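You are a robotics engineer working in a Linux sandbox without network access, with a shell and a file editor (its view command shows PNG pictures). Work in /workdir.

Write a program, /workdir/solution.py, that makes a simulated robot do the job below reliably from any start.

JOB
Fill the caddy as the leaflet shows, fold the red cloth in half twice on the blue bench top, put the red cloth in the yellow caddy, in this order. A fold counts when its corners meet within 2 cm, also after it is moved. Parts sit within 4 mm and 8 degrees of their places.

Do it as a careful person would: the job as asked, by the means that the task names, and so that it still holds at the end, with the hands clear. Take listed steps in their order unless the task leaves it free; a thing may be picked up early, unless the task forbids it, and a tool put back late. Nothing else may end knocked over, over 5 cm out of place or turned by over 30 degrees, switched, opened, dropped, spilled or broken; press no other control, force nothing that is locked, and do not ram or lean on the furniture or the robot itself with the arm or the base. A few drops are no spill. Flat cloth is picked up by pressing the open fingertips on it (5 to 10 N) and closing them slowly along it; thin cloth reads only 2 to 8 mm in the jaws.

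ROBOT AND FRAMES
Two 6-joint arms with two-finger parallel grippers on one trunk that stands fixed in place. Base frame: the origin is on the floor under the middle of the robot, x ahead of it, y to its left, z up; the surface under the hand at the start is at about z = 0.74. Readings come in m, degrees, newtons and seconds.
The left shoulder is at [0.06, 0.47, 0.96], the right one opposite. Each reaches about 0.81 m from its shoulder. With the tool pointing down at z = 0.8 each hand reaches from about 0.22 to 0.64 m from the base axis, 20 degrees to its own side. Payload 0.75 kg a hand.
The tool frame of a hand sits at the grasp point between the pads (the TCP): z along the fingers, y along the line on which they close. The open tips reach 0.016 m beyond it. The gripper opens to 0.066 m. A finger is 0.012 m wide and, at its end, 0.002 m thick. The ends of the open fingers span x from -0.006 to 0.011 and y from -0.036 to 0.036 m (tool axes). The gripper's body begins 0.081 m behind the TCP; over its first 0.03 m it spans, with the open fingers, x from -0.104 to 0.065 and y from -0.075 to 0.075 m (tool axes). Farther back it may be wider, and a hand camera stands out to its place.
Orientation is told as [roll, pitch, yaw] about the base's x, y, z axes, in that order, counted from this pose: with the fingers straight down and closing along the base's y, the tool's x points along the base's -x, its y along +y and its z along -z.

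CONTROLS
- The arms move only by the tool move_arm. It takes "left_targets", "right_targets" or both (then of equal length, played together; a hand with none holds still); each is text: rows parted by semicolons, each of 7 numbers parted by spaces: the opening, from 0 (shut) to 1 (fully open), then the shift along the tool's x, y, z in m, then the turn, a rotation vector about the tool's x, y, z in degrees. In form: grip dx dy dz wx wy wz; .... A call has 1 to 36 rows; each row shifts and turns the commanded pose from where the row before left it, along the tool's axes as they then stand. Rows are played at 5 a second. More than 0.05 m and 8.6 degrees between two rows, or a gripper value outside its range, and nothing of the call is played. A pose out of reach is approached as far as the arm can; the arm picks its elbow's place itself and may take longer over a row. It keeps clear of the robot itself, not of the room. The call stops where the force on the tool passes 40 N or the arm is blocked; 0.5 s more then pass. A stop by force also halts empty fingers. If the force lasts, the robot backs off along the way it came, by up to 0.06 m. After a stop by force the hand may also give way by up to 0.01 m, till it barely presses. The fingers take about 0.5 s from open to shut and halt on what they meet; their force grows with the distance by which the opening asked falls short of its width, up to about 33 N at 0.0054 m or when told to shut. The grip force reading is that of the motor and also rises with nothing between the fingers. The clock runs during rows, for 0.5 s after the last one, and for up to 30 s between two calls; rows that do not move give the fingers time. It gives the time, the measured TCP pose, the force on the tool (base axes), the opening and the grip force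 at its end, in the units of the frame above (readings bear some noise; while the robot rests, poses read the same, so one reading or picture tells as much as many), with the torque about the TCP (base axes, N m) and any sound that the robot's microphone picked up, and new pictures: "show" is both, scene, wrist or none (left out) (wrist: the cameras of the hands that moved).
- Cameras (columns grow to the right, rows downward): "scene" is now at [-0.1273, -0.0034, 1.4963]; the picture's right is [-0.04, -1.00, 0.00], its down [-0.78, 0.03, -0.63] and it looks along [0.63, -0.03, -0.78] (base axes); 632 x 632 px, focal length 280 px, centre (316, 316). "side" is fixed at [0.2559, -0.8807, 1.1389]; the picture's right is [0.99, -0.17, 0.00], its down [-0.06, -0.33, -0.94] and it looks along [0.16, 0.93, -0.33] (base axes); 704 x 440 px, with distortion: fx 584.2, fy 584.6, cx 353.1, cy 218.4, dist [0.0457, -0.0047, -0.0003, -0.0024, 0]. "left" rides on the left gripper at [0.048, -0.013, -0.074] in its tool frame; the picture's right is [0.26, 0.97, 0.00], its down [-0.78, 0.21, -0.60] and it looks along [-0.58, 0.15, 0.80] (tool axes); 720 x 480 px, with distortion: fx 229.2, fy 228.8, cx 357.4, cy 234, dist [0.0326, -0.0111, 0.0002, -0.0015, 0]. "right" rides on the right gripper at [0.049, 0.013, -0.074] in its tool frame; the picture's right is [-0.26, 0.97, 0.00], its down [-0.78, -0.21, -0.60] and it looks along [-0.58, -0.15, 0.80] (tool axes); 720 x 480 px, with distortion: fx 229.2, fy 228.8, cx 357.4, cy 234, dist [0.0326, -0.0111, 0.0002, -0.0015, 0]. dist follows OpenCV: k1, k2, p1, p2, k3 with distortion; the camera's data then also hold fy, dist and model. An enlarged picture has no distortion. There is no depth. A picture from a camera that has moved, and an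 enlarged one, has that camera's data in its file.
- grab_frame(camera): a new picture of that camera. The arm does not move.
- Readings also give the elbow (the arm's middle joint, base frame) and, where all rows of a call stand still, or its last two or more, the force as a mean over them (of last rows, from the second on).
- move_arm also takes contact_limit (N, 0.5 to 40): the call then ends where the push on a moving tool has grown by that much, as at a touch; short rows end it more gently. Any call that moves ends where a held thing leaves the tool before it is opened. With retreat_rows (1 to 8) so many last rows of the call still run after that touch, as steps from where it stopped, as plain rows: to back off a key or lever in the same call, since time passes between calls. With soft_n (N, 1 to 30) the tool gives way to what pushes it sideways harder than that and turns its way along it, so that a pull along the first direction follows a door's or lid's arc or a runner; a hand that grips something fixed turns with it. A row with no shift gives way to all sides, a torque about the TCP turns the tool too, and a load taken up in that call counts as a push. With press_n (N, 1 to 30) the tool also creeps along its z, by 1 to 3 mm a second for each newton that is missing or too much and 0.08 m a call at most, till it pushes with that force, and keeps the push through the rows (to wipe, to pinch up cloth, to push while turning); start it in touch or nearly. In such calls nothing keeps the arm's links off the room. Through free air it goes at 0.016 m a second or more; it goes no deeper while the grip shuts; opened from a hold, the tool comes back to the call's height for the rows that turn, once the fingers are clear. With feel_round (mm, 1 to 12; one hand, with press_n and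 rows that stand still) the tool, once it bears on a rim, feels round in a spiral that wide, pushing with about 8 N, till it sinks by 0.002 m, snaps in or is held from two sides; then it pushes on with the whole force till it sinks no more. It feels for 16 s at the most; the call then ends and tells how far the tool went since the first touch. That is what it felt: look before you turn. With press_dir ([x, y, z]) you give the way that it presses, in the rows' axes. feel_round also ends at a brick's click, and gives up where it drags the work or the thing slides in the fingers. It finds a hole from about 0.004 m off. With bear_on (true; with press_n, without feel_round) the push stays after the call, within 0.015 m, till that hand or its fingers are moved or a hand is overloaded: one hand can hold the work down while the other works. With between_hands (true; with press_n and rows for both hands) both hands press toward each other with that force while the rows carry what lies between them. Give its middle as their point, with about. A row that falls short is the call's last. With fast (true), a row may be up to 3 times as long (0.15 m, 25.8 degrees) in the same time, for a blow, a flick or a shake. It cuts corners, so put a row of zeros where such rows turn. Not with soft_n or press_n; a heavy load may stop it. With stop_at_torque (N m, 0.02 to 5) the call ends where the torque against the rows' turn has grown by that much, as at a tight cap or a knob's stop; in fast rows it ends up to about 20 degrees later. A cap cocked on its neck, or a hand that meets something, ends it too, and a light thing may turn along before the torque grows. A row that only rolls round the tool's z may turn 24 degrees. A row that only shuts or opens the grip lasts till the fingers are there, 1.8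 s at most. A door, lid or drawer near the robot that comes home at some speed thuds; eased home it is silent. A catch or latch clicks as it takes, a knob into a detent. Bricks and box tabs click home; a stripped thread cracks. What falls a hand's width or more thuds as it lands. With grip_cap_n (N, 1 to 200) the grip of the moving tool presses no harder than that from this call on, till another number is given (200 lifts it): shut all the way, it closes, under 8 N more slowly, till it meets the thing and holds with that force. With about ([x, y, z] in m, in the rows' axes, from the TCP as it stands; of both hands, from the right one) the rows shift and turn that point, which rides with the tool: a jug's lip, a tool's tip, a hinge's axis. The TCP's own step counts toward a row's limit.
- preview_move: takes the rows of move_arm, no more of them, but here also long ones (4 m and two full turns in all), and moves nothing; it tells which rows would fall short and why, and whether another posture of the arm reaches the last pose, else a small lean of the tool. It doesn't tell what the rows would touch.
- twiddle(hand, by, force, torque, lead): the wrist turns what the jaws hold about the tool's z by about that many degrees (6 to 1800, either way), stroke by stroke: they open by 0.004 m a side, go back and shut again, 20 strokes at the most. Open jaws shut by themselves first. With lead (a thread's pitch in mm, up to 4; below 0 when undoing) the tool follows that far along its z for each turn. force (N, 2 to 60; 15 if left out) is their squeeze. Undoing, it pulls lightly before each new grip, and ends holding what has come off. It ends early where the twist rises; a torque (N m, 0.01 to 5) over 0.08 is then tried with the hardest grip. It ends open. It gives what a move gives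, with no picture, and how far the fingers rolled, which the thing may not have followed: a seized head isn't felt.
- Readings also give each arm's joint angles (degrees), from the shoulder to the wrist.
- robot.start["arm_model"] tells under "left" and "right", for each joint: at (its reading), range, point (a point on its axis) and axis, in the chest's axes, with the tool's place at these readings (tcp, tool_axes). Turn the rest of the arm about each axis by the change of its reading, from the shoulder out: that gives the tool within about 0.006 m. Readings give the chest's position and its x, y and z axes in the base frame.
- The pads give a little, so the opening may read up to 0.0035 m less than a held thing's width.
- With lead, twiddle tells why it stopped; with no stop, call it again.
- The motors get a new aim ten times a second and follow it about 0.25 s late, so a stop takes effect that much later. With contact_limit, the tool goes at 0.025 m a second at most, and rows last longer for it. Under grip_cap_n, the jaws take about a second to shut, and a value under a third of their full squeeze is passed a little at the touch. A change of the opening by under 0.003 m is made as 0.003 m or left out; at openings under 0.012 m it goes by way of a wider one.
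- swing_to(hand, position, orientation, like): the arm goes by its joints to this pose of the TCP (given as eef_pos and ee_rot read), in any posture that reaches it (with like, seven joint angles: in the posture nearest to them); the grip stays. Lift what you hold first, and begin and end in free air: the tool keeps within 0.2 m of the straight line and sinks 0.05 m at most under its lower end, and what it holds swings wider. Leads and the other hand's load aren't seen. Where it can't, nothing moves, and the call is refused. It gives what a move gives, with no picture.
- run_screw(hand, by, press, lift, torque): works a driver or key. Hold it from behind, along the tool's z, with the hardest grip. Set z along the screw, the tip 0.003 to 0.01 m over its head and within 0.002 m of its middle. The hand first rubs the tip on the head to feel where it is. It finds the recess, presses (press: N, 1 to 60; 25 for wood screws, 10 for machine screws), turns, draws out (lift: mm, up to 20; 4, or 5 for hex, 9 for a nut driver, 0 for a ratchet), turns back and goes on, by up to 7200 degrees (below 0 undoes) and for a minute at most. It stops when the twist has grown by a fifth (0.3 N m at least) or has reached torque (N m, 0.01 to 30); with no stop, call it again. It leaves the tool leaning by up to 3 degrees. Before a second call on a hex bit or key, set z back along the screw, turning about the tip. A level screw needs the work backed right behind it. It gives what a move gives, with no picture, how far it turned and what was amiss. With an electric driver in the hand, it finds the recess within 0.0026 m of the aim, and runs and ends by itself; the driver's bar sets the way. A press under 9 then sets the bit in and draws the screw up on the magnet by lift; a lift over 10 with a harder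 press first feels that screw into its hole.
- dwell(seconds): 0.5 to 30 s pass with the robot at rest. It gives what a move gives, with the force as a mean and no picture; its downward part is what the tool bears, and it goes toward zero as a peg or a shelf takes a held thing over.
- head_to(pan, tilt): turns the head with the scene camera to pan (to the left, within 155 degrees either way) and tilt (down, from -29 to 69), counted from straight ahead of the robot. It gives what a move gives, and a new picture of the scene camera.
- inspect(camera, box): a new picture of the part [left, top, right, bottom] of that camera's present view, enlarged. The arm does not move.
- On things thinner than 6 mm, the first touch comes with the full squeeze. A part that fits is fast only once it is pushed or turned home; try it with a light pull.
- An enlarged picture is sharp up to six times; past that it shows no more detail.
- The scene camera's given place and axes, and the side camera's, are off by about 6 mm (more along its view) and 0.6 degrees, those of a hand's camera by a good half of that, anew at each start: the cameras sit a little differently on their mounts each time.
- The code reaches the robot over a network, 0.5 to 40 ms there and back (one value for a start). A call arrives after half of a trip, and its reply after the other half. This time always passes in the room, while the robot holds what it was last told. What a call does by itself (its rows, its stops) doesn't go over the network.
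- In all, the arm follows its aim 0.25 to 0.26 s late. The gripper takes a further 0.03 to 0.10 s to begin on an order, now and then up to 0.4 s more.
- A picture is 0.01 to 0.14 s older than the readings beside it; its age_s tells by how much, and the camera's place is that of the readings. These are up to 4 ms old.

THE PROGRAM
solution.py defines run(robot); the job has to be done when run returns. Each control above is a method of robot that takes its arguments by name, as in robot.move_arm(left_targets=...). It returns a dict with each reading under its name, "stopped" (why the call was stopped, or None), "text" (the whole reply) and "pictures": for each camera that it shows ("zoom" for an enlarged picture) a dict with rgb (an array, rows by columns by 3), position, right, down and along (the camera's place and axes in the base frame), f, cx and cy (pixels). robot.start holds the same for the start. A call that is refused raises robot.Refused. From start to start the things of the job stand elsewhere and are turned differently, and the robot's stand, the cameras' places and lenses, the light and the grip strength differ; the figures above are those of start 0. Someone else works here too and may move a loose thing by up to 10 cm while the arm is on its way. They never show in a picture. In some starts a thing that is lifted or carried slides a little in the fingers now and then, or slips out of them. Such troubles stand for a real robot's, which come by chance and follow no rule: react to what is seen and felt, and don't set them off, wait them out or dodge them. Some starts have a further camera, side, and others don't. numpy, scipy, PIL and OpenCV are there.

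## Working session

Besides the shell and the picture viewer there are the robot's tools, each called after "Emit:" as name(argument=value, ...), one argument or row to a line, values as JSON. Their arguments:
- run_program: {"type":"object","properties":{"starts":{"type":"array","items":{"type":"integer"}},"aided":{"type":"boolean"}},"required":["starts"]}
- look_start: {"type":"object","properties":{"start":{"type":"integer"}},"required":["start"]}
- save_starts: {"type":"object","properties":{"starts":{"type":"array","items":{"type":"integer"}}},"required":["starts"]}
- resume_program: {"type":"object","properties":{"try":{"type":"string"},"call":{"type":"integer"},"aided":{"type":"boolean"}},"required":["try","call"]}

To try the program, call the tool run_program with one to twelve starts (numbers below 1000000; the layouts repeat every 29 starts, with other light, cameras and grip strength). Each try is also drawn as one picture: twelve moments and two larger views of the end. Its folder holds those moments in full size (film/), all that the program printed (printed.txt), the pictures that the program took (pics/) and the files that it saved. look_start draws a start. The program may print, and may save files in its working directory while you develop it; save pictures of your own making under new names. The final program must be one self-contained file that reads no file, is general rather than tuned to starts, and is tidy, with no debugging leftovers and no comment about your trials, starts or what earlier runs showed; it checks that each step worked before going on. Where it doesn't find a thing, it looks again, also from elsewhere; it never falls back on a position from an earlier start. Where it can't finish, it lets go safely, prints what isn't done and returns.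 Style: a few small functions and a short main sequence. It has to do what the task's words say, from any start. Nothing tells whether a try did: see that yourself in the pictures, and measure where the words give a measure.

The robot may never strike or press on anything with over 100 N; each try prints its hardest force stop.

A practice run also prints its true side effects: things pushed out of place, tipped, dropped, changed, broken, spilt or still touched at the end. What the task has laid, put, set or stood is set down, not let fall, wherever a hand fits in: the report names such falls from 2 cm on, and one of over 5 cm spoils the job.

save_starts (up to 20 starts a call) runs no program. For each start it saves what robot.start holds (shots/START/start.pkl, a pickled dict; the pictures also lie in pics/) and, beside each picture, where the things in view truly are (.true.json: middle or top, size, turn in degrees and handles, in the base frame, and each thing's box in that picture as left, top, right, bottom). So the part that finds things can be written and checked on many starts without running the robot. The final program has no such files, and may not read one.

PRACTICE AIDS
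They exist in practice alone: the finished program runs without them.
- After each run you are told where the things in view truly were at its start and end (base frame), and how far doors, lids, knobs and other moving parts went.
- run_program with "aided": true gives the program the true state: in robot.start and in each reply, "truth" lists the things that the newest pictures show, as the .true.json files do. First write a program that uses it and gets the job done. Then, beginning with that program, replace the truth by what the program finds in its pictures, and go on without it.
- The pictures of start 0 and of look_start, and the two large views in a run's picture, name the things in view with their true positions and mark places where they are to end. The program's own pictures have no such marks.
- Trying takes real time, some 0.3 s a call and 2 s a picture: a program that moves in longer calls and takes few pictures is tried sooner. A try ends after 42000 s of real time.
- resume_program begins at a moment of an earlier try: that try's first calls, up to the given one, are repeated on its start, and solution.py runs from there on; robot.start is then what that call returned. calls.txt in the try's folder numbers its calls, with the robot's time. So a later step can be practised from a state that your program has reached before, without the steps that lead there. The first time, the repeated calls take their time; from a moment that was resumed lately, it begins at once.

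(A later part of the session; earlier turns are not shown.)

```bash
cd /workdir && cat src/d_fill.py
```

```text
# ---------------------------------------------------------------- filling the caddy

CARRY = 0.135                       # how far a part is lifted to pass over the others


def corners_round(part, pose, margin):
    reach = part.radius + margin
    return apply(pose, list(itertools.product((-reach, reach), (-reach, reach), (-0.01, part.height + 0.005))))


def seat(caddy, part):
    """A part's pose in its hole."""
    return caddy @ frame(origin=(*HOLES[part.name][:2], FLOOR))


def grasp(part, foot, yaw, tilt):
    return tool_pose(foot + UP * part.grip, yaw, tilt)


def work_area(cell):
    y = cell.caddy[1, 3]
    return np.array(list(itertools.product((0.2, 0.7), (y - 0.36, y + 0.5), (BENCH, BENCH + 0.12))))


def overview(cell):
    """A scene picture of the work area; if the caddy has been moved, it is found anew."""
    cell.clear()
    if abs(cell.reply["head pan, tilt"][0]) > 5:
        cell.turn_head(0)
    view, corners = cell.scene(work_area(cell)), caddy_corners(cell.caddy)
    eye, _, met = fit_caddy(view, cell.caddy, (0.003, 0.005))
    keep('over',view,cell.right,PARTS[0],T=dict(TRUTH),G=getattr(cell,'G',None)) #DEV
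    print('over',met.sum(),np.abs(view.pixel(corners, eye) - view.pixel(corners)).max().round(1)) #DEV
    if met.sum() < 80 or np.abs(view.pixel(corners, eye) - view.pixel(corners)).max() > 3:
        survey(cell)
        view = cell.scene(work_area(cell))
    return view


def lookouts(cell, view):
    """Pictures to search in, each with its camera: the scene's, then the hands' from above."""
    yield view, cell.scene
    for arm, y in ((cell.right, cell.caddy[1, 3]), (cell.left, cell.caddy[1, 3] + 0.35)):
        point = np.array([0.3, np.clip(y, arm.shoulder[1] - 0.4, arm.shoulder[1] + 0.4), 1.1])
        arm.swing(tool_pose(point, 0, rad(15)))
        yield arm.look(work_area(cell)), arm.look
        arm.park()


def seated(cell, part):
    """Whether a part's cap shows where it belongs, to one of the cameras."""
    goal = seat(cell.caddy, part)
    for _, camera in lookouts(cell, None):
        view = camera(corners_round(part, goal, 0.03))
        cover = coverage(view, colours(view) == part.cap, goal[None, :3, 3],
                         np.linspace(part.cap_foot + 0.003, part.height, 5), np.linspace(-0.6, 0.6, 5) * part.cap_radius)
        print('seated',part.name,cover,err(cell,part,goal)) #DEV
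        if cover[0] > 0.18:
            return True
    return False


def locate(cell, view, part):
    """The pose of a standing part. In its stand a pen may lean; it is then taken as upright under its top."""
    for view, camera in lookouts(cell, view):
        for guess in find_part(view, part):
            close = camera(corners_round(part, guess, 0.03))
            for lean in (0.003, 0.06):
                pose, share = fit_part(close, part, guess, (0.012, 0.012, 0.003, lean, lean))
                keep('cand',close,cell.right,part,fit=pose,G=getattr(cell,'G',None)) #DEV
                print('cand',part.name,lean,round(share,2),pose[:3,3],pose[:2,2]) #DEV
                if share > 0.47:
                    return frame(origin=apply(pose, UP * part.height) - UP * part.height)
    raise Trouble(f"the {part.name} isn't seen standing anywhere")


def awkwardness(arm, part, foot, yaw, tilt):
    """How awkward it is to hold a standing part in this way; inf if the arm can't."""
    pose = grasp(part, foot, yaw, tilt)
    swerve, stretch = np.arccos(np.cos(yaw - arm.bearing(foot))), arm.stretch(shifted(pose, UP * 0.04))
    bend = arm.bend(pose @ frame(origin=(0, 0, -0.055)))
    if swerve > rad(160) - 2 * tilt * (tilt > rad(20)) or not 0.2 + 0.25 * np.sin(tilt) < stretch <= STRETCH or bend < 0.12:
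        return np.inf
    to_eye = unit(((pose @ arm.mount)[:3, 3] - foot)[:2])
    ways = [(seat(arm.cell.caddy, other)[:3, 3] - foot)[:2] for other in PARTS[:PARTS.index(part)]]
    hidden = any(norm(way) < 0.055 and unit(way) @ to_eye > 0.7 for way in ways)
    strain = 10 * max(0, stretch - 0.555) + 2 * max(0, 0.35 - bend)
    return tilt + swerve * (0.05 + tilt) + strain + hidden


def plan(arm, part, start, goal, tilts):
    """The least awkward way to move a part between two points: (awkwardness, tilt, yaw to take, yaw to set down)."""
    yaws, ways = rad(np.arange(0, 360, 10)), []
    for tilt in rad(tilts):
        costs = np.array([[awkwardness(arm, part, foot, yaw, tilt) for yaw in yaws] for foot in (start, goal)])
        ways.append((costs.min(1).sum(), tilt, *yaws[costs.argmin(1)]))
    return min(ways)


def free_spots(cell, view):
    """Points of the bench and of the caddy's bay with nothing near them."""
    tones = colours(view)
    bench = np.array(list(itertools.product(np.arange(0.28, 0.56, 0.02), np.arange(-0.7, 0.3, 0.02), [BENCH])))
    bay = apply(cell.caddy, list(itertools.product((-0.09, -0.06, -0.03), (-0.08, -0.04, 0, 0.04, 0.08), [FLOOR])))
    round_them = [along(angle) * reach for angle in rad(np.arange(0, 360, 20)) for reach in (0.01, 0.022, 0.034)]
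    return np.concatenate([spots[sample(np.float32(tones == colour), view.pixel(spots[:, None] + round_them)).min(1) > 0.5]
                           for spots, colour in ((bench, "bench"), (bay, "yellow"))])


def choose_move(cell, spots, part, foot):
    """Arm, goal and way: into the hole if that can be done, else to a better place on the bench."""
    goal = seat(cell.caddy, part)
    for arm in (cell.right, cell.left):
        way = plan(arm, part, foot, goal[:3, 3], range(0, 31, 5))
        if way[0] < np.inf and (arm is cell.right or arm.stretch(grasp(part, goal[:3, 3], way[3], way[1])) < 0.56):
            return arm, goal, way
    top = UP * (part.grip + 0.04)
    arm = min(cell.arms, key=lambda arm: arm.least_tilt(foot + top) + (arm is cell.left) * 0.1)

    def by_way_of(spot):
        """The lean that the move to a spot needs, and how awkward it is to set down there and to take up again."""
        tilt, again = max(arm.least_tilt(at + top) for at in (foot, spot)), cell.right.least_tilt(spot + top)
        if tilt + again == np.inf:
            return np.inf, tilt
        return (min(awkwardness(arm, part, spot, arm.bearing(spot) + swerve, tilt) for swerve in (-0.5, 0, 0.5))
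                + 2 * awkwardness(cell.right, part, spot, cell.right.bearing(spot), again)
                + 0.2 * norm(spot - foot) + 5 * max(0, 0.33 - spot[0])), tilt

    costs, tilts = np.reshape([by_way_of(spot) for spot in spots], (-1, 2)).T
    for i in np.argsort(costs)[:np.isfinite(costs).sum()]:
        way = plan(arm, part, foot, spots[i], np.degrees(tilts[i]) + np.arange(0, 7, 2))
        if way[0] < np.inf:
            return arm, frame(origin=spots[i]), way
    raise Trouble(f"no arm can move the {part.name}")


def take(arm, part, pose, yaw, tilt):
    """Grip a standing part by its cap and lift it."""
    hover = grasp(part, pose[:3, 3], yaw, tilt) @ frame(origin=(0, 0, -0.055))
    arm.swing(arm.raised(hover, 0.06))
    arm.grip = 2 * part.cap_radius / 0.066 + 0.33
    arm.move(hover)
    view = arm.look(corners_round(part, pose, 0.025))
    seen, share = fit_part(view, part, pose, (0.015, 0.015, 0.009, 0.02, 0.02))
    if share < 0.55:
        seen, share = fit_part(view, part, pose, (0.027, 0.027, 0.012, 0.03, 0.03))
    keep('take',view,arm,part,fit=seen,guess=pose) #DEV
    print('take',part.name,arm.side,round(share,2),(gap(pose,seen)*U).round(1)) #DEV
    if share < 0.45:
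        raise Trouble(f"the {part.name} is no longer there")
    goal = grasp(part, seen[:3, 3] + (seen[:3, 2] - UP) * part.grip, yaw, tilt) @ frame(origin=(-0.0015, 0, 0))
    arm.move(goal @ frame(origin=(0, 0, -0.012)), step=0.02)
    arm.settle(goal, 0.0025, 3)
    arm.jaws(*np.arange(arm.grip - 0.07, (2 * part.cap_radius - 0.002) / 0.066, -0.055), 0, 0, grip_cap_n=25)
    say(arm,'shut',goal) #DEV
    if not 2 * part.cap_radius - 0.005 < arm.reading("finger_gap") < 2 * part.radius + 0.004:
        raise Trouble(f"the fingers missed the {part.name}")
    hand = arm.hand()
    arm.held = inv(hand) @ frame(pose[:3, :3], seen[:3, 3])
    arm.move(shifted(hand, UP * 0.034), arm.raised(hand, CARRY), step=0.015)


def sight_held(arm, part, sightings, points=()):
    """Measure how the part lies in the fingers, in a picture that also holds the points.
    Reflections and edges behind it can mislead, so the sighting nearest to the others counts."""
    hand = arm.hand()
    view = arm.look([*corners_round(part, hand @ arm.held, 0.02), *points])
    pose, share = fit_part(view, part, hand @ arm.held, (0.004, 0.004, 0.004, 0.03, 0.03))
    slid, more = fit_part(view, part, hand @ arm.held, (0.008, 0.008, 0.02, 0.25, 0.25))
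    print('held',TRUTH.get(N[part.name],{}).get('tilt'),round(share,2),round(more,2),(twist(inv(hand@arm.held)@pose)*U).round(1),(twist(inv(hand@arm.held)@slid)*U).round(1),'foot',(apply(inv(hand),pose[:3,3])*1e3).round(1),'cap',(apply(inv(hand)@pose,UP*part.grip)*1e3).round(1)) #DEV
    keep('held',view,arm,part,fit=pose,guess=hand@arm.held) #DEV
    if max(share, more) < 0.45:
        raise Trouble(f"the {part.name} isn't seen in the fingers")
    if more > share + 0.12:
        sightings.clear()
        pose = slid
    sightings.insert(0, inv(hand) @ pose)
    arm.held = min(sightings, key=lambda held: sum(norm((held - other)[:3, 3]) for other in sightings))
    return view


def sight_hole(arm, part, goal, sightings):
    """Look at the held part over the caddy. Gives its seat as the arm would go to it, if enough of the caddy shows."""
    caddy = arm.cell.caddy
    view = sight_held(arm, part, sightings, corners_round(part, seat(caddy, part), 0.04)[::2] + UP * RIM)
    eye, _, met = fit_caddy(view, caddy)
    print('hole',met.sum(),(gap(view.pose,eye)*U).round(1),((seat(view.pose @ inv(eye) @ caddy, part)-goal)[:3,3]*1e3).round(1)) #DEV
    return seat(view.pose @ inv(eye) @ caddy, part) if met.sum() >= 20 else goal


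def upright(arm, goal, yaw):
    """The tool's pose, at about that yaw, that stands the held part on the goal."""
    pose = goal @ inv(arm.held)
    return goal @ frame(turn(UP * (yaw + np.pi / 2 - heading(pose[:, 1])))) @ inv(arm.held)


def lower(arm, goal, mouth):
    """Lower the held part's foot to the goal, or till it meets something; it is brought dead on line
    at the height of the hole's mouth. Gives the height that is left."""
    lagging, foot = 0, (arm.hand() @ arm.held)[:3, 3]
    for _ in range(40):
        miss, height = goal[:3, 3] - foot, foot[2] - goal[2, 3]
        if height < 0.001 or lagging > 0.0045:
            break
        inside = height < mouth - 0.005
        off_line = 0 < height - mouth < 0.005 and norm(miss[:2]) > 0.0006 and lagging < 0.002
        drop = min(height, 0.005) if inside else 0 if off_line else 0.002
        due = foot + arm.creep(arm.held[:3, 3], np.r_[miss[:2] * (0 if inside else 0.8), -drop])
        foot = (arm.hand() @ arm.held)[:3, 3]
        lagging = max(0, 0.9 * lagging + foot[2] - due[2])
        print('  low',((foot-goal[:3,3])*1e3).round(1),drop,round(lagging*1e3,1),arm.reading('force')) #DEV
    return foot[2] - goal[2, 3]


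def let_go(arm, room):
    """Open by so much and withdraw."""
    arm.jaws(*np.minimum((np.r_[0.003, 0.007, room] + arm.reading("finger_gap")) / 0.066, 1))
    arm.held, hand = None, arm.hand()
    arm.move(arm.raised(hand, 0.035), arm.raised(hand, 0.09), step=0.015)


def feel_in(arm, goal):
    """Feel round for the hole with a part that bears on its rim. Gives the height that is left."""
    arm.cell.call("move_arm", **{f"{arm.side}_targets": "0 0 0 0 0 0 0; 0 0 0 0 0 0 0"},
                  press_n=5, feel_round=4, press_dir=(-arm.hand()[2, :3]).tolist())
    arm.aim, arm.stopped = arm.read(), True
    return (arm.hand() @ arm.held - goal)[2, 3]


def insert(arm, part, yaw):
    """Put the held part into its hole."""
    goal, mouth = seat(arm.cell.caddy, part), RIM - FLOOR
    arm.carry(arm.raised(upright(arm, goal, yaw), CARRY))
    for attempt in range(4):
        sightings = [arm.held]
        for height in (0.055, 0.035 - 0.004 * attempt, 0.012):
            arm.move(arm.raised(upright(arm, goal, yaw), mouth + height), step=0.015)
            goal = sight_hole(arm, part, goal, sightings)
        left = lower(arm, goal, mouth)
        print('left',part.name,round(left*1e3,1)) #DEV
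        if left > 0.012:
            left = feel_in(arm, goal)
            print('felt-in',part.name,round(left*1e3,1)) #DEV
        if left < 0.012:
            return let_go(arm, 0.011)
        arm.move(arm.raised(arm.hand(), 0.03), step=0.01)
    raise Trouble(f"the {part.name} doesn't go into its hole")


def stand(arm, part, goal, yaw):
    """Stand the held part on the bench."""
    arm.carry(arm.raised(upright(arm, goal, yaw), CARRY))
    sightings = [arm.held]
    for height in (0.06, 0.03):
        arm.move(arm.raised(upright(arm, goal, yaw), height), step=0.015)
        with contextlib.suppress(Trouble):
            sight_held(arm, part, sightings)
    arm.move(shifted(upright(arm, goal, yaw), UP * 0.014), step=0.015)
    lower(arm, frame(origin=(*(arm.hand() @ arm.held)[:2, 3], goal[2, 3] - 0.02)), -1)
    if TRUTH: arm.cell.scene(corners_round(part,goal,.03)); print('stood',part.name,err(arm.cell,part,goal)) #DEV
    let_go(arm, 0.028)


def recover(arm, part, spots):
    """After a mishap: stand what the hand still holds on a free spot, and withdraw."""
    with contextlib.suppress(Trouble):
        if arm.held is not None and arm.reading("finger_gap") > 0.008:
            hand = arm.hand()
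            arm.move(arm.raised(hand, 0.034), arm.raised(hand, 0.08), step=0.015)
            for spot in sorted(spots, key=lambda spot: norm(spot - hand[:3, 3])):
                if arm.reaches(shifted(upright(arm, frame(origin=spot), arm.bearing(spot)), UP * 0.04)):
                    return stand(arm, part, frame(origin=spot), arm.bearing(spot))
    if arm.held is not None and arm.reading("finger_gap") > 0.008:
        raise Trouble(f"the {part.name} can't be put down")
    let_go(arm, 0.015)


def stow(cell, part):
    """Bring a part into its hole, by way of the bench where no one grip reaches both places."""
    view = overview(cell)
    for _ in range(7):
        spots, pose = free_spots(cell, view), locate(cell, view, part)
        print('loc',part.name,pose[:3,3],err(cell,part,pose)) #DEV
        arm, goal, (_, tilt, yaw, end_yaw) = choose_move(cell, spots, part, pose[:3, 3])
        print('plan',arm.side,goal[:3,3],np.degrees([tilt,yaw,end_yaw]).round()) #DEV
        direct = np.allclose(goal, seat(cell.caddy, part))
        try:
            take(arm, part, pose, yaw, tilt)
            insert(arm, part, end_yaw) if direct else stand(arm, part, goal, end_yaw)
        except Trouble as trouble:
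            print(f"{trouble}; trying again")
            recover(arm, part, spots)
            direct = False
        view = overview(cell)
        if direct and seated(cell, part):
            return
        cell.clear()
    raise Trouble(f"the {part.name} isn't in its hole")


def fill(cell):
    for part in PARTS:
        stow(cell, part)
```

```bash
cd /workdir && for s in 116 141 127; do echo == $s; grep -n "" runs/097_start$s/log.txt | tail -32 | cut -c1-260; done
```

```text
== 116
297:felt [-0. -1.] [0, 1, 1] [10.1, 14.8, 21.3]
298:STOP 400.9 stopped in row 8 (right hand): the held thing left the tool; the commanded pose is now the measured one
299:FIRM [(0.0026, 10.2), (0.0024, 6.9)]
300:Q | t6 -11 [18, 22] =-7 g24 | t8 -20 [12, 26] =-5 g22
301:drawn [16, 9]
302:C see 427.4 [474, 382, 1] rel [[-44, -363, 0], [-5, -386, 6], [5, -10, 1]] S 386 pairs 11 46 0.766 0.52 
303:  seen [[5, 12], [-1, 5], [2, 4], [-4, 5]] box-own [-139, 0] [-97, -16] size [135, 375] 0
304:SAVE fold1 428.2
305:C see 429.2 [474, 382, 1] rel [[-44, -363, 0], [-5, -386, 6], [5, -10, 1]] S 386 pairs 11 46 0.766 0.52 
306:  seen [[5, 12], [-1, 5], [2, 4], [-4, 5]] box-own [-139, 0] [-98, -16] size [135, 375] 0
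307:brink 0.7365
308:felt [-0. -1.] [0, 2, -4] [-5.5, -6.4, 11.8]
309:felt [-0. -1.] [0, 3, 0] [1.2, -1.5, 6.8]
310:STOP 445.5 stopped in row 4 (left hand): the force on the tool passed its limit at 40 N (the readings are from after the stop); the commanded pose is now the measured one
311:lution.py", line 1756, in fold
312:    persist(cell, second_fold, Brink(cell, END_GRIP), till=lambda: halved(cell, size / (2, 1), 1))
313:                               ~~~~~^^^^^^^^^^^^^^^^
314:  File "solution.py", line 1465, in __init__
315:    self.errors = self.feel()
316:                  ~~~~~~~~~^^
317:  File "solution.py", line 1481, in feel
318:    arm.press(side, 4, -EY)
319:    ~~~~~~~~~^^^^^^^^^^^^^^
320:  File "solution.py", line 637, in press
321:    self.cell.play({self: [(self.loaded(light, way * newtons * share), self.grip) for share in (0.4, 0.7, 1, 1)]})
322:    ~~~~~~~~~~~~~~^^^^^^^^^^^^^^^^^^^^^^^^^^^^^^^^^^^^^^^^^^^^^^^^^^^^^^^^^^^^^^^^^^^^^^^^^^^^^^^^^^^^^^^^^^^^^^^^
323:  File "solution.py", line 798, in play
324:    raise Trouble(stop)
325:<run_path>.Trouble: stopped in row 4 (left hand): the force on the tool passed its limit at 40 N (the readings are from after the stop); the commanded pose is now the measured one
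326:
327:STOP 451.9 stopped in row 2 (left hand): the force on the tool passed its limit at 40 N (the readings are from after the stop); the commanded pose is now the measured one
328:Stopped, because stopped in row 4 (left hand): the force on the tool passed its limit at 40 N (the readings are from after the stop); the commanded pose is now the measured one. Not done: fold the cloth, put the cloth in the caddy, check it all.
== 141
273:sight right 110 155 [-1.8  4.   0.8  0.   0.4  0.1]
274:felt [-0. -1.] [0, 2, -1] [6.5, -1.5, 17.2]
275:felt [-0. -1.] [-1, 0, 3] [4.2, 6.7, 22.4]
276:felt [-0. -1.] [1, -1, 1] [11.6, 17.0, 16.7]
277:Q | t6 -11 [20, 26] =-6 g24 | t20 -12 [16, 23] =-5 g22
278:drawn [20, 11]
279:C see 392.9 [472, 391, 1] rel [[3, -382, 0], [3, -391, 1], [4, -17, 2]] S 391 pairs 18 9 0.759 0.53 
280:  seen [[0, 7], [2, 3], [-2, 3], [-5, 3]] box-own [-146, -6] [-147, -9] size [143, 382] 0
281:SAVE fold1 393.6
282:C see 394.7 [472, 391, 1] rel [[3, -382, 0], [3, -391, 1], [4, -17, 2]] S 391 pairs 18 9 0.759 0.53 
283:  seen [[1, 8], [2, 3], [-2, 3], [-5, 3]] box-own [-146, -6] [-148, -9] size [143, 383] 0
284:brink 0.7356
285:felt [-0. -1.] [0, 2, -3] [-2.3, -4.7, 13.0]
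286:felt [-0. -1.] [-2, 1, 0] [9.1, 7.9, 12.3]
287:felt [-1. -0.] [-1, 6, -5] [9.1, 32.3, -8.5]
288:felt [-1. -0.] [-3, 0, -6] [9.1, 32.3, -14.2]
289:STOP 416.8 stopped in row 5 (left hand): the force on the tool passed its limit at 43 N (the readings are from after the stop); the commanded pose is now the measured one
290:
291:  File "solution.py", line 1482, in feel
292:    arm.move(shifted(side, EY * 0.01), arm.eased(shifted(side, EY * 0.005 + UP * 0.12)), step=0.02)
293:    ~~~~~~~~^^^^^^^^^^^^^^^^^^^^^^^^^^^^^^^^^^^^^^^^^^^^^^^^^^^^^^^^^^^^^^^^^^^^^^^^^^^^^^^^^^^^^^^
294:  File "solution.py", line 613, in move
295:    return self.cell.move({self: goals}, **options)
296:           ~~~~~~~~~~~~~~^^^^^^^^^^^^^^^^^^^^^^^^^^
297:  File "solution.py", line 814, in move
298:    return self.play({arm: [(aim, arm.grip) for aim in arm.aims(path)] for arm, path in paths.items()}, **options)
299:           ~~~~~~~~~^^^^^^^^^^^^^^^^^^^^^^^^^^^^^^^^^^^^^^^^^^^^^^^^^^^^^^^^^^^^^^^^^^^^^^^^^^^^^^^^^^^^^^^^^^^^^^
300:  File "solution.py", line 798, in play
301:    raise Trouble(stop)
302:<run_path>.Trouble: stopped in row 5 (left hand): the force on the tool passed its limit at 43 N (the readings are from after the stop); the commanded pose is now the measured one
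303:
304:Stopped, because stopped in row 5 (left hand): the force on the tool passed its limit at 43 N (the readings are from after the stop); the commanded pose is now the measured one. Not done: fold the cloth, put the cloth in the caddy, check it all.
== 127
382:  seen [[2, -4], [5, -1], [17, 8], [10, 3]] box-own [-7, 3] [15, -182] size [159, 187] 6
383:brink 0.7171
384:felt [-0. -1.] [1, 2, -1] [-1.6, -4.7, 13.3]
385:felt [-1. -0.] [-2, 2, -4] [5.3, 25.4, -16.0]
386:STOP 660.8 stopped in row 5 (left hand): the force on the tool passed its limit at 40 N (the readings are from after the stop); the commanded pose is now the measured one
387:over 175 0.6
388:haul 0.38 19 [-0.037  0.122  0.029] [0. 0.] [ 0.455 -0.306] 110
389:calib right 145 [-0.6  1.2  2.9  0.4  0.2 -0.2]
390:wall r t 677.1 [ 0.344 -0.035  0.764] [-1.1 -0.6 -4.7 -0.1  0.5  0.3] F [5.5, 8.3, 8.9] gap 0.0038 28.4
391:hauled r t 689.0 [ 0.355 -0.385  0.773] [ 2.5 -1.7  4.5 -0.1 -0.1 -1.8] F [-8.7, -2.9, -1.2] gap 0.0073 27.8
392:TEXT 690.8 right hand out of reach, approached as far as the arm can: row 1 (row 1: the arm can't take that pose from this posture; short by 0.0 m and 3.0 degrees)
393:caddy [ 0.475 -0.341] 93.0 off plan [ 20. -34. -17.] seen [-2.  1. -0.] [[-1, 0, 0, 0], [-1, 0, 0, 0], [-2, 2, 0, 0], [-2, 1, 0, 0], [-1, 0, 0, 0], [0, 0, 0, 0], [0, 0, 0, 0]]
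394:haul 0.05 5 [-0.037 -0.122  0.029] [0. 0.] [ 0.455 -0.306] 110
395:calib right 97 [-2.6  0.4 -2.7 -0.2  0.2 -0.1]
396:wall r t 707.0 [ 0.597 -0.372  0.766] [ 0.   0.3 -3.1 -0.  -0.3 -0.1] F [1.6, 0.8, 4.4] gap 0.0038 28.3
397:hauled r t 710.0 [ 0.583 -0.301  0.775] [ 1.1 -1.1  6.2 -0.2 -0.2 -0.8] F [-16.8, -7.1, -1.7] gap 0.004 28.1
398:caddy [ 0.457 -0.305] 108.0 off plan [ 2.  2. -2.] seen [ 2. -0. -0.] [[0, 1, 0, 0], [1, -1, 0, 0], [0, 0, 0, 0], [1, -1, 0, 0], [0, 0, 0, 0], [0, 0, 0, 0], [-1, 0, 0, 1]]
399:
400:  File "solution.py", line 1482, in feel
401:    arm.move(shifted(side, EY * 0.01), arm.eased(shifted(side, EY * 0.005 + UP * 0.12)), step=0.02)
402:    ~~~~~~~~^^^^^^^^^^^^^^^^^^^^^^^^^^^^^^^^^^^^^^^^^^^^^^^^^^^^^^^^^^^^^^^^^^^^^^^^^^^^^^^^^^^^^^^
403:  File "solution.py", line 613, in move
404:    return self.cell.move({self: goals}, **options)
405:           ~~~~~~~~~~~~~~^^^^^^^^^^^^^^^^^^^^^^^^^^
406:  File "solution.py", line 814, in move
407:    return self.play({arm: [(aim, arm.grip) for aim in arm.aims(path)] for arm, path in paths.items()}, **options)
408:           ~~~~~~~~~^^^^^^^^^^^^^^^^^^^^^^^^^^^^^^^^^^^^^^^^^^^^^^^^^^^^^^^^^^^^^^^^^^^^^^^^^^^^^^^^^^^^^^^^^^^^^^
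409:  File "solution.py", line 798, in play
410:    raise Trouble(stop)
411:<run_path>.Trouble: stopped in row 5 (left hand): the force on the tool passed its limit at 40 N (the readings are from after the stop); the commanded pose is now the measured one
412:
413:Stopped, because stopped in row 5 (left hand): the force on the tool passed its limit at 40 N (the readings are from after the stop); the commanded pose is now the measured one. Not done: put the cloth in the caddy, check it all.
```

```bash
cd /workdir && for s in 116 118 121 122 123 125 127 128 130 131 141; do echo == $s; grep -A4 "^brink" runs/097_start$s/log.txt | grep -E "^(brink|felt|STOP)" | cut -c1-100 | tr '\n' '|'; echo; done; ls runs/097_start141; cat src/x_dev.py | head -70
```

```text
== 116
brink 0.7365|felt [-0. -1.] [0, 2, -4] [-5.5, -6.4, 11.8]|felt [-0. -1.] [0, 3, 0] [1.2, -1.5, 6.8]|STOP 445.5 stopped in row 4 (left hand): the force on the tool passed its limit at 40 N (the reading|
== 118
brink 0.7335|felt [-0. -1.] [1, 1, -2] [-1.7, -3.7, 10.2]|felt [-1. -0.] [-2, -2, -5] [5.0, 23.9, -12.1]|brink 0.7305|felt [-0. -1.] [1, 3, 1] [-0.7, -1.5, 12.9]|felt [-1. -0.] [-2, 0, -4] [1.8, 17.5, -11.7]|
== 121
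brink 0.7245|felt [-0. -1.] [1, 3, -1] [2.4, 0.9, 12.1]|felt [-1. -0.] [-3, 0, -6] [7.2, 29.0, -12.1]|
== 122
brink 0.5281|felt [-0. -1.] [-3, -1, -4] [0.5, -2.8, 8.7]|felt [-0. -1.] [-1, 4, 0] [6.0, 3.9, 9.1]|felt [-1. -0.] [-2, 3, -4] [-1.1, 21.9, -8.1]|felt [-1. -0.] [-3, 0, -4] [1.6, 21.2, -9.8]|brink 0.5322|felt [-0. -1.] [-2, 3, -4] [-4.9, -4.2, 10.7]|felt [-0. -1.] [2, 3, 0] [-0.5, -4.9, 8.7]|felt [-1. -0.] [-3, -3, -3] [5.4, 15.7, -13.5]|felt [-1. -0.] [0, 0, 0] [5.4, 14.4, -10.9]|
== 123
brink 0.5906|felt [-0. -1.] [-4, -2, -2] [2.7, 1.0, 11.5]|felt [-1. -0.] [-1, 2, -4] [5.0, 27.2, -7.4]|brink 0.5924|felt [-0. -1.] [2, 1, -1] [-2.2, -6.7, 14.6]|felt [-1. -0.] [-1, -3, -3] [0.6, 14.5, 2.4]|felt [-1. -0.] [-3, 0, 0] [2.2, 16.4, -9.8]|
== 125
brink 0.6229|felt [-0. -1.] [1, 1, -2] [1.3, -0.1, 14.3]|felt [-1. -0.] [-3, 1, -4] [5.1, 26.1, -10.3]|brink 0.628|felt [-0. -1.] [2, 1, 0] [-2.8, -2.1, 17.0]|felt [-1. -0.] [-2, -6, -3] [6.0, 16.9, -11.8]|felt [-1. -0.] [-1, 0, -2] [3.9, 18.6, -13.3]|
== 127
brink 0.7177|felt [-0. -1.] [1, -1, -3] [-3.7, -4.6, 12.3]|felt [-0. -1.] [2, 6, 0] [1.0, -0.8, 8.8]|felt [-1. -0.] [-3, -2, -6] [-2.2, 16.9, -11.4]|brink 0.7171|felt [-0. -1.] [1, 2, -1] [-1.6, -4.7, 13.3]|felt [-1. -0.] [-2, 2, -4] [5.3, 25.4, -16.0]|STOP 660.8 stopped in row 5 (left hand): the force on the tool passed its limit at 40 N (the reading|
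== 128
brink 0.5332|felt [-0. -1.] [2, 0, 0] [-1.1, 1.6, 15.9]|felt [-1. -0.] [-1, 2, -2] [2.5, 23.8, -1.8]|brink 0.5359|felt [-0. -1.] [0, 0, 2] [-13.1, -3.2, 23.6]|felt [-1. -0.] [-2, -5, -2] [4.1, 11.8, -9.5]|felt [-1. -0.] [-3, 0, -2] [1.7, 17.4, -14.9]|
== 130
brink 0.6336|felt [-0. -1.] [1, 1, -3] [-1.8, -3.5, 8.3]|felt [-0. -1.] [5, 3, 0] [1.4, -2.2, 9.3]|felt [-1. -0.] [-3, -3, -4] [-1.4, 17.4, -9.5]|felt [-1. -0.] [-2, 0, -4] [-1.0, 18.6, -10.2]|brink 0.6344|felt [-0. -1.] [1, 0, -2] [-2.7, -5.5, 13.4]|felt [-1. -0.] [-1, -5, -1] [5.3, 15.5, -11.0]|felt [-1. -0.] [-2, 0, -2] [4.2, 20.4, -11.5]|
== 131
brink 0.6324|felt [-0. -1.] [2, 1, 0] [-5.3, -3.9, 16.7]|felt [-1. -0.] [-2, 1, -5] [2.6, 22.2, -10.2]|brink 0.6334|felt [-0. -1.] [1, 0, 1] [-3.7, -9.7, 19.0]|felt [-1. -0.] [2, 0, -1] [5.8, 17.4, -9.7]|
== 141
brink 0.7356|felt [-0. -1.] [0, 2, -3] [-2.3, -4.7, 13.0]|felt [-0. -1.] [-2, 1, 0] [9.1, 7.9, 12.3]|felt [-1. -0.] [-1, 6, -5] [9.1, 32.3, -8.5]|felt [-1. -0.] [-3, 0, -6] [9.1, 32.3, -14.2]|
calls.txt
d.pkl
fill.pkl
film
film.png
fold1.pkl
log.txt
pics
pinch.pkl
printed.txt
solution.py
import pickle
np.set_printoptions(precision=3,suppress=True,linewidth=170)
TRUTH={}
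import builtins
_log=open('log.txt','w')
def print(*a): builtins.print(*a,file=_log,flush=True)
_call=Cell.call
def _note(r):
    for t in r.get('truth') or []: TRUTH[t['name']+('T' if 'top' in t else '')]=t
def _spy(self,control,**a):
    r=_call(self,control,**a); _note(r)
    if r.get('stopped'): print('STOP',r['time_s'],r['stopped'])
    extra=[l for l in r['text'].split('\n') if not l.startswith(('left_','right_','time_s','chest','head pan','truth','left joints','right joints','stopped','stops so')) and l.strip()]
    if extra and control in ('move_arm','swing_to'): print('TEXT',r.get('time_s'),' | '.join(extra)[:260])
    return r
Cell.call=_spy
U=np.repeat([1e3,57.3],3)
LAYS=np.array([[0.455, -0.2, 0.384, 0.258], [0.51, -0.227, 0.398, 0.266], [0.509, -0.284, 0.399, 0.239], [0.534, -0.249, 0.385, 0.236], [0.44, -0.045, 0.404, 0.432], [0.511, -0.257, 0.401, 0.272], [0.56, -0.494, 0.455, 0.02], [0.455, -0.35, 0.384, 0.06], [0.557, -0.21, 0.459, 0.298], [0.496, -0.358, 0.41, 0.104], [0.455, -0.2, 0.41, 0.204], [0.471, -0.299, 0.384, 0.208], [0.474, -0.45, 0.415, 0.072], [0.505, -0.15, 0.447, 0.284], [0.455, -0.3, 0.387, 0.146], [0.487, -0.394, 0.405, 0.165], [0.507, -0.344, 0.383, 0.118], [0.455, -0.2, 0.415, 0.232], [0.51, -0.259, 0.407, 0.264], [0.481, -0.324, 0.418, 0.088], [0.539, -0.256, 0.397, 0.171], [0.447, -0.406, 0.377, 0.079], [0.526, -0.317, 0.388, 0.114], [0.48, -0.354, 0.385, 0.134], [0.483, -0.216, 0.386, 0.219], [0.455, -0.2, 0.403, 0.221], [0.473, -0.22, 0.414, 0.266], [0.488, -0.237, 0.413, 0.227], [0.565, -0.34, 0.419, 0.154]])
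def layout():
    return int(np.argmin(norm(LAYS-[*TRUTH['yellow caddy']['centre'][:2],*TRUTH['red cloth']['centre'][:2]],axis=1)))
def say(arm,tag='',goal=None):
    H=arm.hand()
    print(tag,arm.side[0],'t',arm.cell.reply['time_s'],H[:3,3],'' if goal is None else (gap(goal,H)*U).round(1),'F',arm.reading('force'),'gap',arm.reading('finger_gap'),arm.reading('gripper_force'))
def to_scene(cell):
    t=TRUTH['yellow caddy']; return cell.caddy@inv(frame(turn(UP*rad(t['yaw'])),(*t['centre'][:2],BENCH)))
def cloth_old(cell,tag='',pic=True):
    if not hasattr(cell,'cbox'):
        m=np.array(TRUTH['red cloth']['centre']); cell.cbox=m+np.array([[-.2,.25,0],[.2,-.25,0],[.2,.25,.12],[-.2,-.25,0]])
    if pic: cell.scene(cell.cbox)
    t=TRUTH['red cloth']; c=apply(cell.G,t['own_corners'])
    print(tag,'cloth',(c-[0,0,.74]).__mul__(1000).round().astype(int).tolist(),t['top_z'],t.get('lies_open')); return c

def guarded(f):
    def run(robot):
        try: f(robot)
        except Exception:
            import traceback; print(traceback.format_exc()[-700:])
    return run
N={'purple':'purple capped bottle','blue':'blue capped bottle','green':'green capped bottle','red':'red capped bottle','spirit':'small spirit bottle','thermometer':'thermometer case','marker':'black labelling marker'}
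D=[]
def keep(tag,v,arm,part,**more):
    D.append(dict(tag=tag,k=part.name,rgb=cv2.imencode('.png',v.rgb.astype(np.uint8))[1],pose=v.pose,focal=v.focal,centre=v.centre,dist=v.dist,hand=arm.hand(),truth=dict(TRUTH.get(N[part.name],{})),caddy=arm.cell.caddy,**more))
    pickle.dump(D[-1],open('d.pkl','ab'))
def err(cell,part,pose):
    t=TRUTH.get(N[part.name])
    if not t: return ''
    return ((apply(pose,UP*part.height/2)-apply(cell.G,t['centre']))*1e3).round(1),round((np.degrees(heading(pose[:,0])-heading(cell.G[:,0]))-t['yaw']+90+180)%360-180),t['tilt']
def again(robot):
    """pop the next queued experiment and rebuild the cell of its try"""
    import os,types
    jobs=eval(open('/workdir/queue.txt').read())
    here=np.array(robot.start['left_joint angles']); t=robot.start['time_s']
    for i,(name,kw) in enumerate(jobs):
        if not any(abs(float(l.split()[1])-t)<.11 and 'swing_to' in l for l in open(f'/workdir/runs/{name}/calls.txt') if l[0].isdigit()): continue
        try: os.close(os.open(f'/workdir/q/{i}',os.O_CREAT|os.O_EXCL)); break
        except FileExistsError: pass
    print('JOB',i,name,kw)
    s=pickle.load(open(f"/workdir/runs/{kw.pop('state',name)}/{kw.pop('file','state')}.pkl","rb"))
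    first=s.get('start') or pickle.load(open(f"/workdir/shots/{name.split('start')[1]}/start.pkl",'rb'))
    cell=Cell(types.SimpleNamespace(start=first)); cell.robot,cell.reply,cell.first,cell.more=robot,robot.start,first,s.get('more',{}); _note(first)
    cell.caddy,cell.G,cell.scene_error=s['caddy'],s['G'],s['se']
    for a,e in zip(cell.arms,s['errors']): a.errors,a.doubt,a.aim,a.leaning=e; a.grip=.45
    cell.lenses['scene']=View(cell.call('head_to',pan=s.get('pan',0),tilt=50)['pictures']['scene'])
    return cell,kw
```

```bash
cd /workdir && tail -12 runs/097_start141/calls.txt | cut -c1-700; tail -5 runs/097_start141/printed.txt | cut -c1-600; ls runs/097_start141/film
```

```text
400 409.1 s move_arm
401 410.5 s move_arm
402 411.2 s move_arm
403 411.9 s move_arm
404 412.7 s move_arm
405 414.0 s move_arm
406 415.3 s move_arm
407 416.8 s move_arm
408 417.7 s move_arm
409 418.6 s move_arm
410 419.7 s move_arm
411 420.6 s move_arm
00_0s.png
01_23s.png
02_52s.png
03_76s.png
04_97s.png
05_127s.png
06_166s.png
07_207s.png
08_262s.png
09_325s.png
10_393s.png
11_421s.png
```

View /workdir/runs/097_start141/film/11_421s.png

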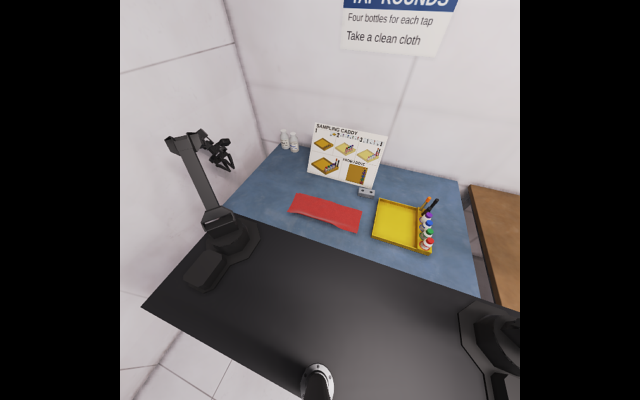

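```bash
cd /workdir && cat runs/097_start141/printed.txt | head -20; cat src/x_dev2.py src/x_resume.py rq.py mkf.sh mk.sh; cat src/a_base.py
```

```text
V=dict(off=.0035,tilt=6,most=41,skip=0,tab=.024,gx=.06,hz=.003,hn=4,ex=.008,ey=.002)
def own(cell): return apply(cell.G, TRUTH['red cloth']['own_corners'])
def spread(c): return int(round(1e3*max(norm(a-b) for a in c for b in c)))
def mm(x): return (np.array(x)*1e3).round().astype(int).tolist()
def cloth_truth(cell,tag,seen=None,pic=False,F=None):
    if not TRUTH: return
    if pic:
        m=apply(cell.G,TRUTH['red cloth']['centre']); t=cell.left.tip(); m=(m+t)/2 if t[2]<1.06 else m; m[2]=.8; cell.scene(m+np.array([[-.15,.25,-.06],[.15,-.25,0],[.15,.2,.14],[-.15,-.25,-.06]]))
    c=own(cell); t=TRUTH['red cloth']
    print('C',tag,cell.reply['time_s'],mm(c[0]-[0,0,BENCH]),'rel',mm(c[1:]-c[0]),'S',spread(c),'pairs',spread(c[[0,3]]),spread(c[[1,2]]),t['top_z'],t['lies_open'],
      '' if F is None else ('inF',mm(apply(inv(F),c)[:,:2].mean(0)),mm(apply(inv(F),apply(cell.G,t['corners']))[:,:2])))
    if seen is not None: print('  seen',mm((seen.corners-apply(cell.G,t['corners'])[[np.argmin(norm(apply(cell.G,t['corners'])-k,axis=1)) for k in seen.corners]])[:,:2]),'box-own',mm((seen.corner(0)-c[0])[:2]),mm((seen.corner(1)-c[1])[:2]),'size',mm([seen.depth,seen.width]),round(np.degrees(heading(seen.ahead))))
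def intool(arm):
    if TRUTH: print('  tool',mm(apply(inv(arm.hand()@TIP),own(arm.cell))),arm.reading('finger_gap'),arm.reading('gripper_force'))
def caddy_truth(cell,pose):
    if not TRUTH: return
    t=TRUTH['yellow caddyT']; T=cell.G@frame(turn(UP*rad(t['yaw'])),(*t['top'][:2],BENCH))@frame(origin=(.028,0,0))
    print('caddy',T[:2,3],t['yaw'],'off plan',(gap(pose,T)*U).round()[[0,1,5]],'seen',(gap(T,cell.caddy)*U).round()[[0,1,5]],[np.r_[e[0],e[2]].round().astype(int).tolist() for p in PARTS for e in [err(cell,p,seat(T,p))] if e])
def begin(robot,arms=(0,1)):
    cell=Cell(robot); _note(robot.start); k=layout(); survey(cell); cell.G=to_scene(cell)
    for i in arms: calibrate(cell.arms[i]); cell.arms[i].park()
    return cell,k
def save(cell,name='state'):
    if not TRUTH: return
    cell.clear(); cell.left.swing(tool_pose((0.27,0.62,1.085),rad(35))); print('SAVE',name,cell.reply['time_s']); pickle.dump(dict(start=getattr(cell,'first',cell.robot.start),more=getattr(cell,'more',{}),errors=[(a.errors,a.doubt,a.aim,a.leaning) for a in cell.arms],caddy=cell.caddy,G=cell.G,se=cell.scene_error,pan=round(cell.reply['head pan, tilt'][0]/10)*10),open(name+'.pkl','wb'))
def start_no(robot):
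    import glob
    for f in glob.glob('/workdir/shots/*/start.pkl'):
        s=pickle.load(open(f,'rb'))
        if s['left_joint angles']==robot.start['left_joint angles'] and np.allclose(s['pictures']['scene']['position'],robot.start['pictures']['scene']['position'],atol=1e-5): return int(f.split('/')[-2])
    return -1
def inF(cell,tag,F,pic=False):
    if not TRUTH: return
    if pic: cell.scene(apply(F,[[-.18,.03,0],[.05,-.42,0],[.05,.03,.2],[-.18,-.42,0]]))
    c=apply(inv(F),own(cell)); print('F',tag,mm(c[[0,3,1,2]]),'d',mm((c[[0,3]].mean(0)-c[[1,2]].mean(0))[:2]),'S',spread(c),cell.left.reading('finger_gap'))
def ab(cell,poses):
    if not TRUTH: return
    cell.view=cell.scene(box_round(cell.cloth.outline,.04)); c=own(cell); out=[]
    for arm,n,f in ((cell.left,0,3),(cell.right,1,2)):
        u=unit(c[f]-c[n]); t=arm.tip(); out.append(np.array([(t-c[n])@u,(c[f]-t)@u]))
    return np.array(out)
def pack(v): return dict(rgb=cv2.imencode('.png',v.rgb.astype(np.uint8))[1],pose=v.pose,focal=v.focal,centre=v.centre,dist=v.dist)
def pinch_note(cell,poses,A):
    if not TRUTH: return
    C=ab(cell,poses)
    print('Q',*[f"| t{np.degrees(np.arccos(-poses[a][2,2])):.0f} {mm(A[i,0]-A[i,1])} {mm(A[i]-C[i])} ={mm(C[i,0]-C[i,1])} g{a.reading('finger_gap')*1e4:.0f}" for i,a in enumerate(poses)])
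    pickle.dump(dict(before=pack(cell.cloth.view),after=pack(cell.view),tips=[a.tip() for a in poses],own=own(cell),A=A,C=C,gaps=[a.reading('finger_gap') for a in poses]),open('pinch.pkl','ab'))
_run=run
def run(robot):
    if robot.start['time_s']<1: return _run(robot)
    cell,kw=again(robot)
    for a in cell.arms: a.grip=1
    V.update(kw.get('V',{}))
    try: exec(kw['do'])
    except Exception:
        import traceback; print(traceback.format_exc()[-600:])
# rq.py 'do' run:save[:V] ... : write the queue and tell the calls to resume from
import sys,os,glob
jobs=[]
for spec in sys.argv[2:]:
    name,save,*v=spec.split(':',2)
    t=[float(l.split()[2]) for l in open(f'runs/{name}/log.txt') if l.startswith(f'SAVE {save} ')][0]
    c=[l.split()[0] for l in open(f'runs/{name}/calls.txt') if l[0].isdigit() and 'swing_to' in l and abs(float(l.split()[1])-t)<.11]
    print(name,'call',c[-1]); jobs.append((name,dict(file=save,do=sys.argv[1],V=eval('dict(%s)'%''.join(v)))))
open('queue.txt','w').write(repr(jobs))
for f in glob.glob('q/*'): os.remove(f)
#!/bin/bash
/workdir/mk.sh d_fill e_haul f_fold x_dev x_dev2 g_main x_resume
#!/bin/bash
cd /workdir; cat src/a_base.py src/b_view.py src/b_item.py src/c_arm.py $(for f in "$@"; do echo src/$f.py; done) > solution.py; python3 -m py_compile solution.py; date
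"""Fill the sampling caddy, fold the cloth twice and lay it in the caddy.

Poses are 4 x 4 matrices in the base frame; lengths are in metres.
"""
import collections
import contextlib
import itertools
import re

import cv2
import numpy as np
from scipy.spatial.transform import Rotation

inv, norm, rad = np.linalg.inv, np.linalg.norm, np.radians
UP = np.array([0.0, 0.0, 1.0])
DOWN = np.diag([-1.0, 1.0, -1.0])   # the tool's axes with the fingers straight down
TIP = np.array([[1, 0, 0, 0.0025], [0, 1, 0, 0], [0, 0, 1, 0.016], [0, 0, 0, 1]])   # between the fingertips
BENCH = 0.74
RIM = 0.034                         # height of the caddy's block of holes
WALL = 0.0255                       # height of the caddy's walls
FLOOR = 0.005                       # height of the caddy's floor
BAY = np.array([-0.028, 0, FLOOR])  # the middle of the caddy's open bay
HOLES = {                           # x, y and radius in the caddy's frame, as the leaflet shows
    "red": (0.1, -0.099, 0.0185), "green": (0.1, -0.052, 0.0185),
    "blue": (0.1, -0.005, 0.0185), "purple": (0.1, 0.042, 0.0185),
    "spirit": (0.1, 0.079, 0.0134), "thermometer": (0.0825, 0.109, 0.0077),
    "marker": (0.1175, 0.109, 0.0077)}


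class Trouble(Exception):
    """A step did not work."""


# ---------------------------------------------------------------- geometry

def turn(vector):
    return Rotation.from_rotvec(vector).as_matrix()


def frame(axes=np.eye(3), origin=(0, 0, 0)):
    pose = np.eye(4)
    pose[:3, :3], pose[:3, 3] = axes, origin
    return pose


def nudge(step):
    """The pose of a shift and a rotation vector."""
    return frame(turn(step[3:6]), step[:3])


def twist(pose):
    return np.r_[pose[:3, 3], Rotation.from_matrix(pose[:3, :3]).as_rotvec()]


def apply(pose, points):
    return np.asarray(points) @ pose[:3, :3].T + pose[:3, 3]


def apply_each(poses, edges):
    return np.einsum("kij,snj->skni", poses[:, :3, :3], edges) + poses[:, None, :3, 3]


def shifted(pose, by):
    return frame(pose[:3, :3], pose[:3, 3] + by)


def gap(start, goal):
    """Shift and rotation vector from one pose to another, in base axes."""
    return np.r_[(goal - start)[:3, 3], twist(goal @ inv(start))[3:]]


def blend(start, goal, share):
    step = gap(start, goal) * share
    return frame(turn(step[3:]) @ start[:3, :3], start[:3, 3] + step[:3])


def unit(vector):
    return vector / (norm(vector, axis=-1, keepdims=True) + 1e-12)


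def heading(vector):
    return np.arctan2(vector[1], vector[0])


def along(angle):
    return np.array([np.cos(angle), np.sin(angle), 0.0])


def tool_pose(point, yaw, tilt=0.0):
    """The fingers lean from straight down toward `yaw` and close level, across it."""
    return frame(turn(UP * yaw) @ turn([0, -tilt, 0]) @ DOWN, point)


def tip_pose(point, yaw, tilt=0.0, roll=0.0):
    """The same with the fingertips at the point, and rolled about the level line along `yaw`."""
    return frame(turn(along(yaw) * roll) @ tool_pose(point, yaw, tilt)[:3, :3], point) @ inv(TIP)


def leaned(pose, spin):
    """A tool's pose turned about its fingertips."""
    tips = pose @ TIP
    return frame(turn(spin) @ tips[:3, :3], tips[:3, 3]) @ inv(TIP)


def on_bench(point, yaw=0.0):
    return frame(turn(UP * yaw), (point[0], point[1], BENCH))


def slopes(function, at):
    """The value of a function and its Jacobian."""
    value = function(at)
    return value, np.stack([(function(at + 1e-5 * e) - value) / 1e-5 for e in np.eye(len(at))], 1)
```

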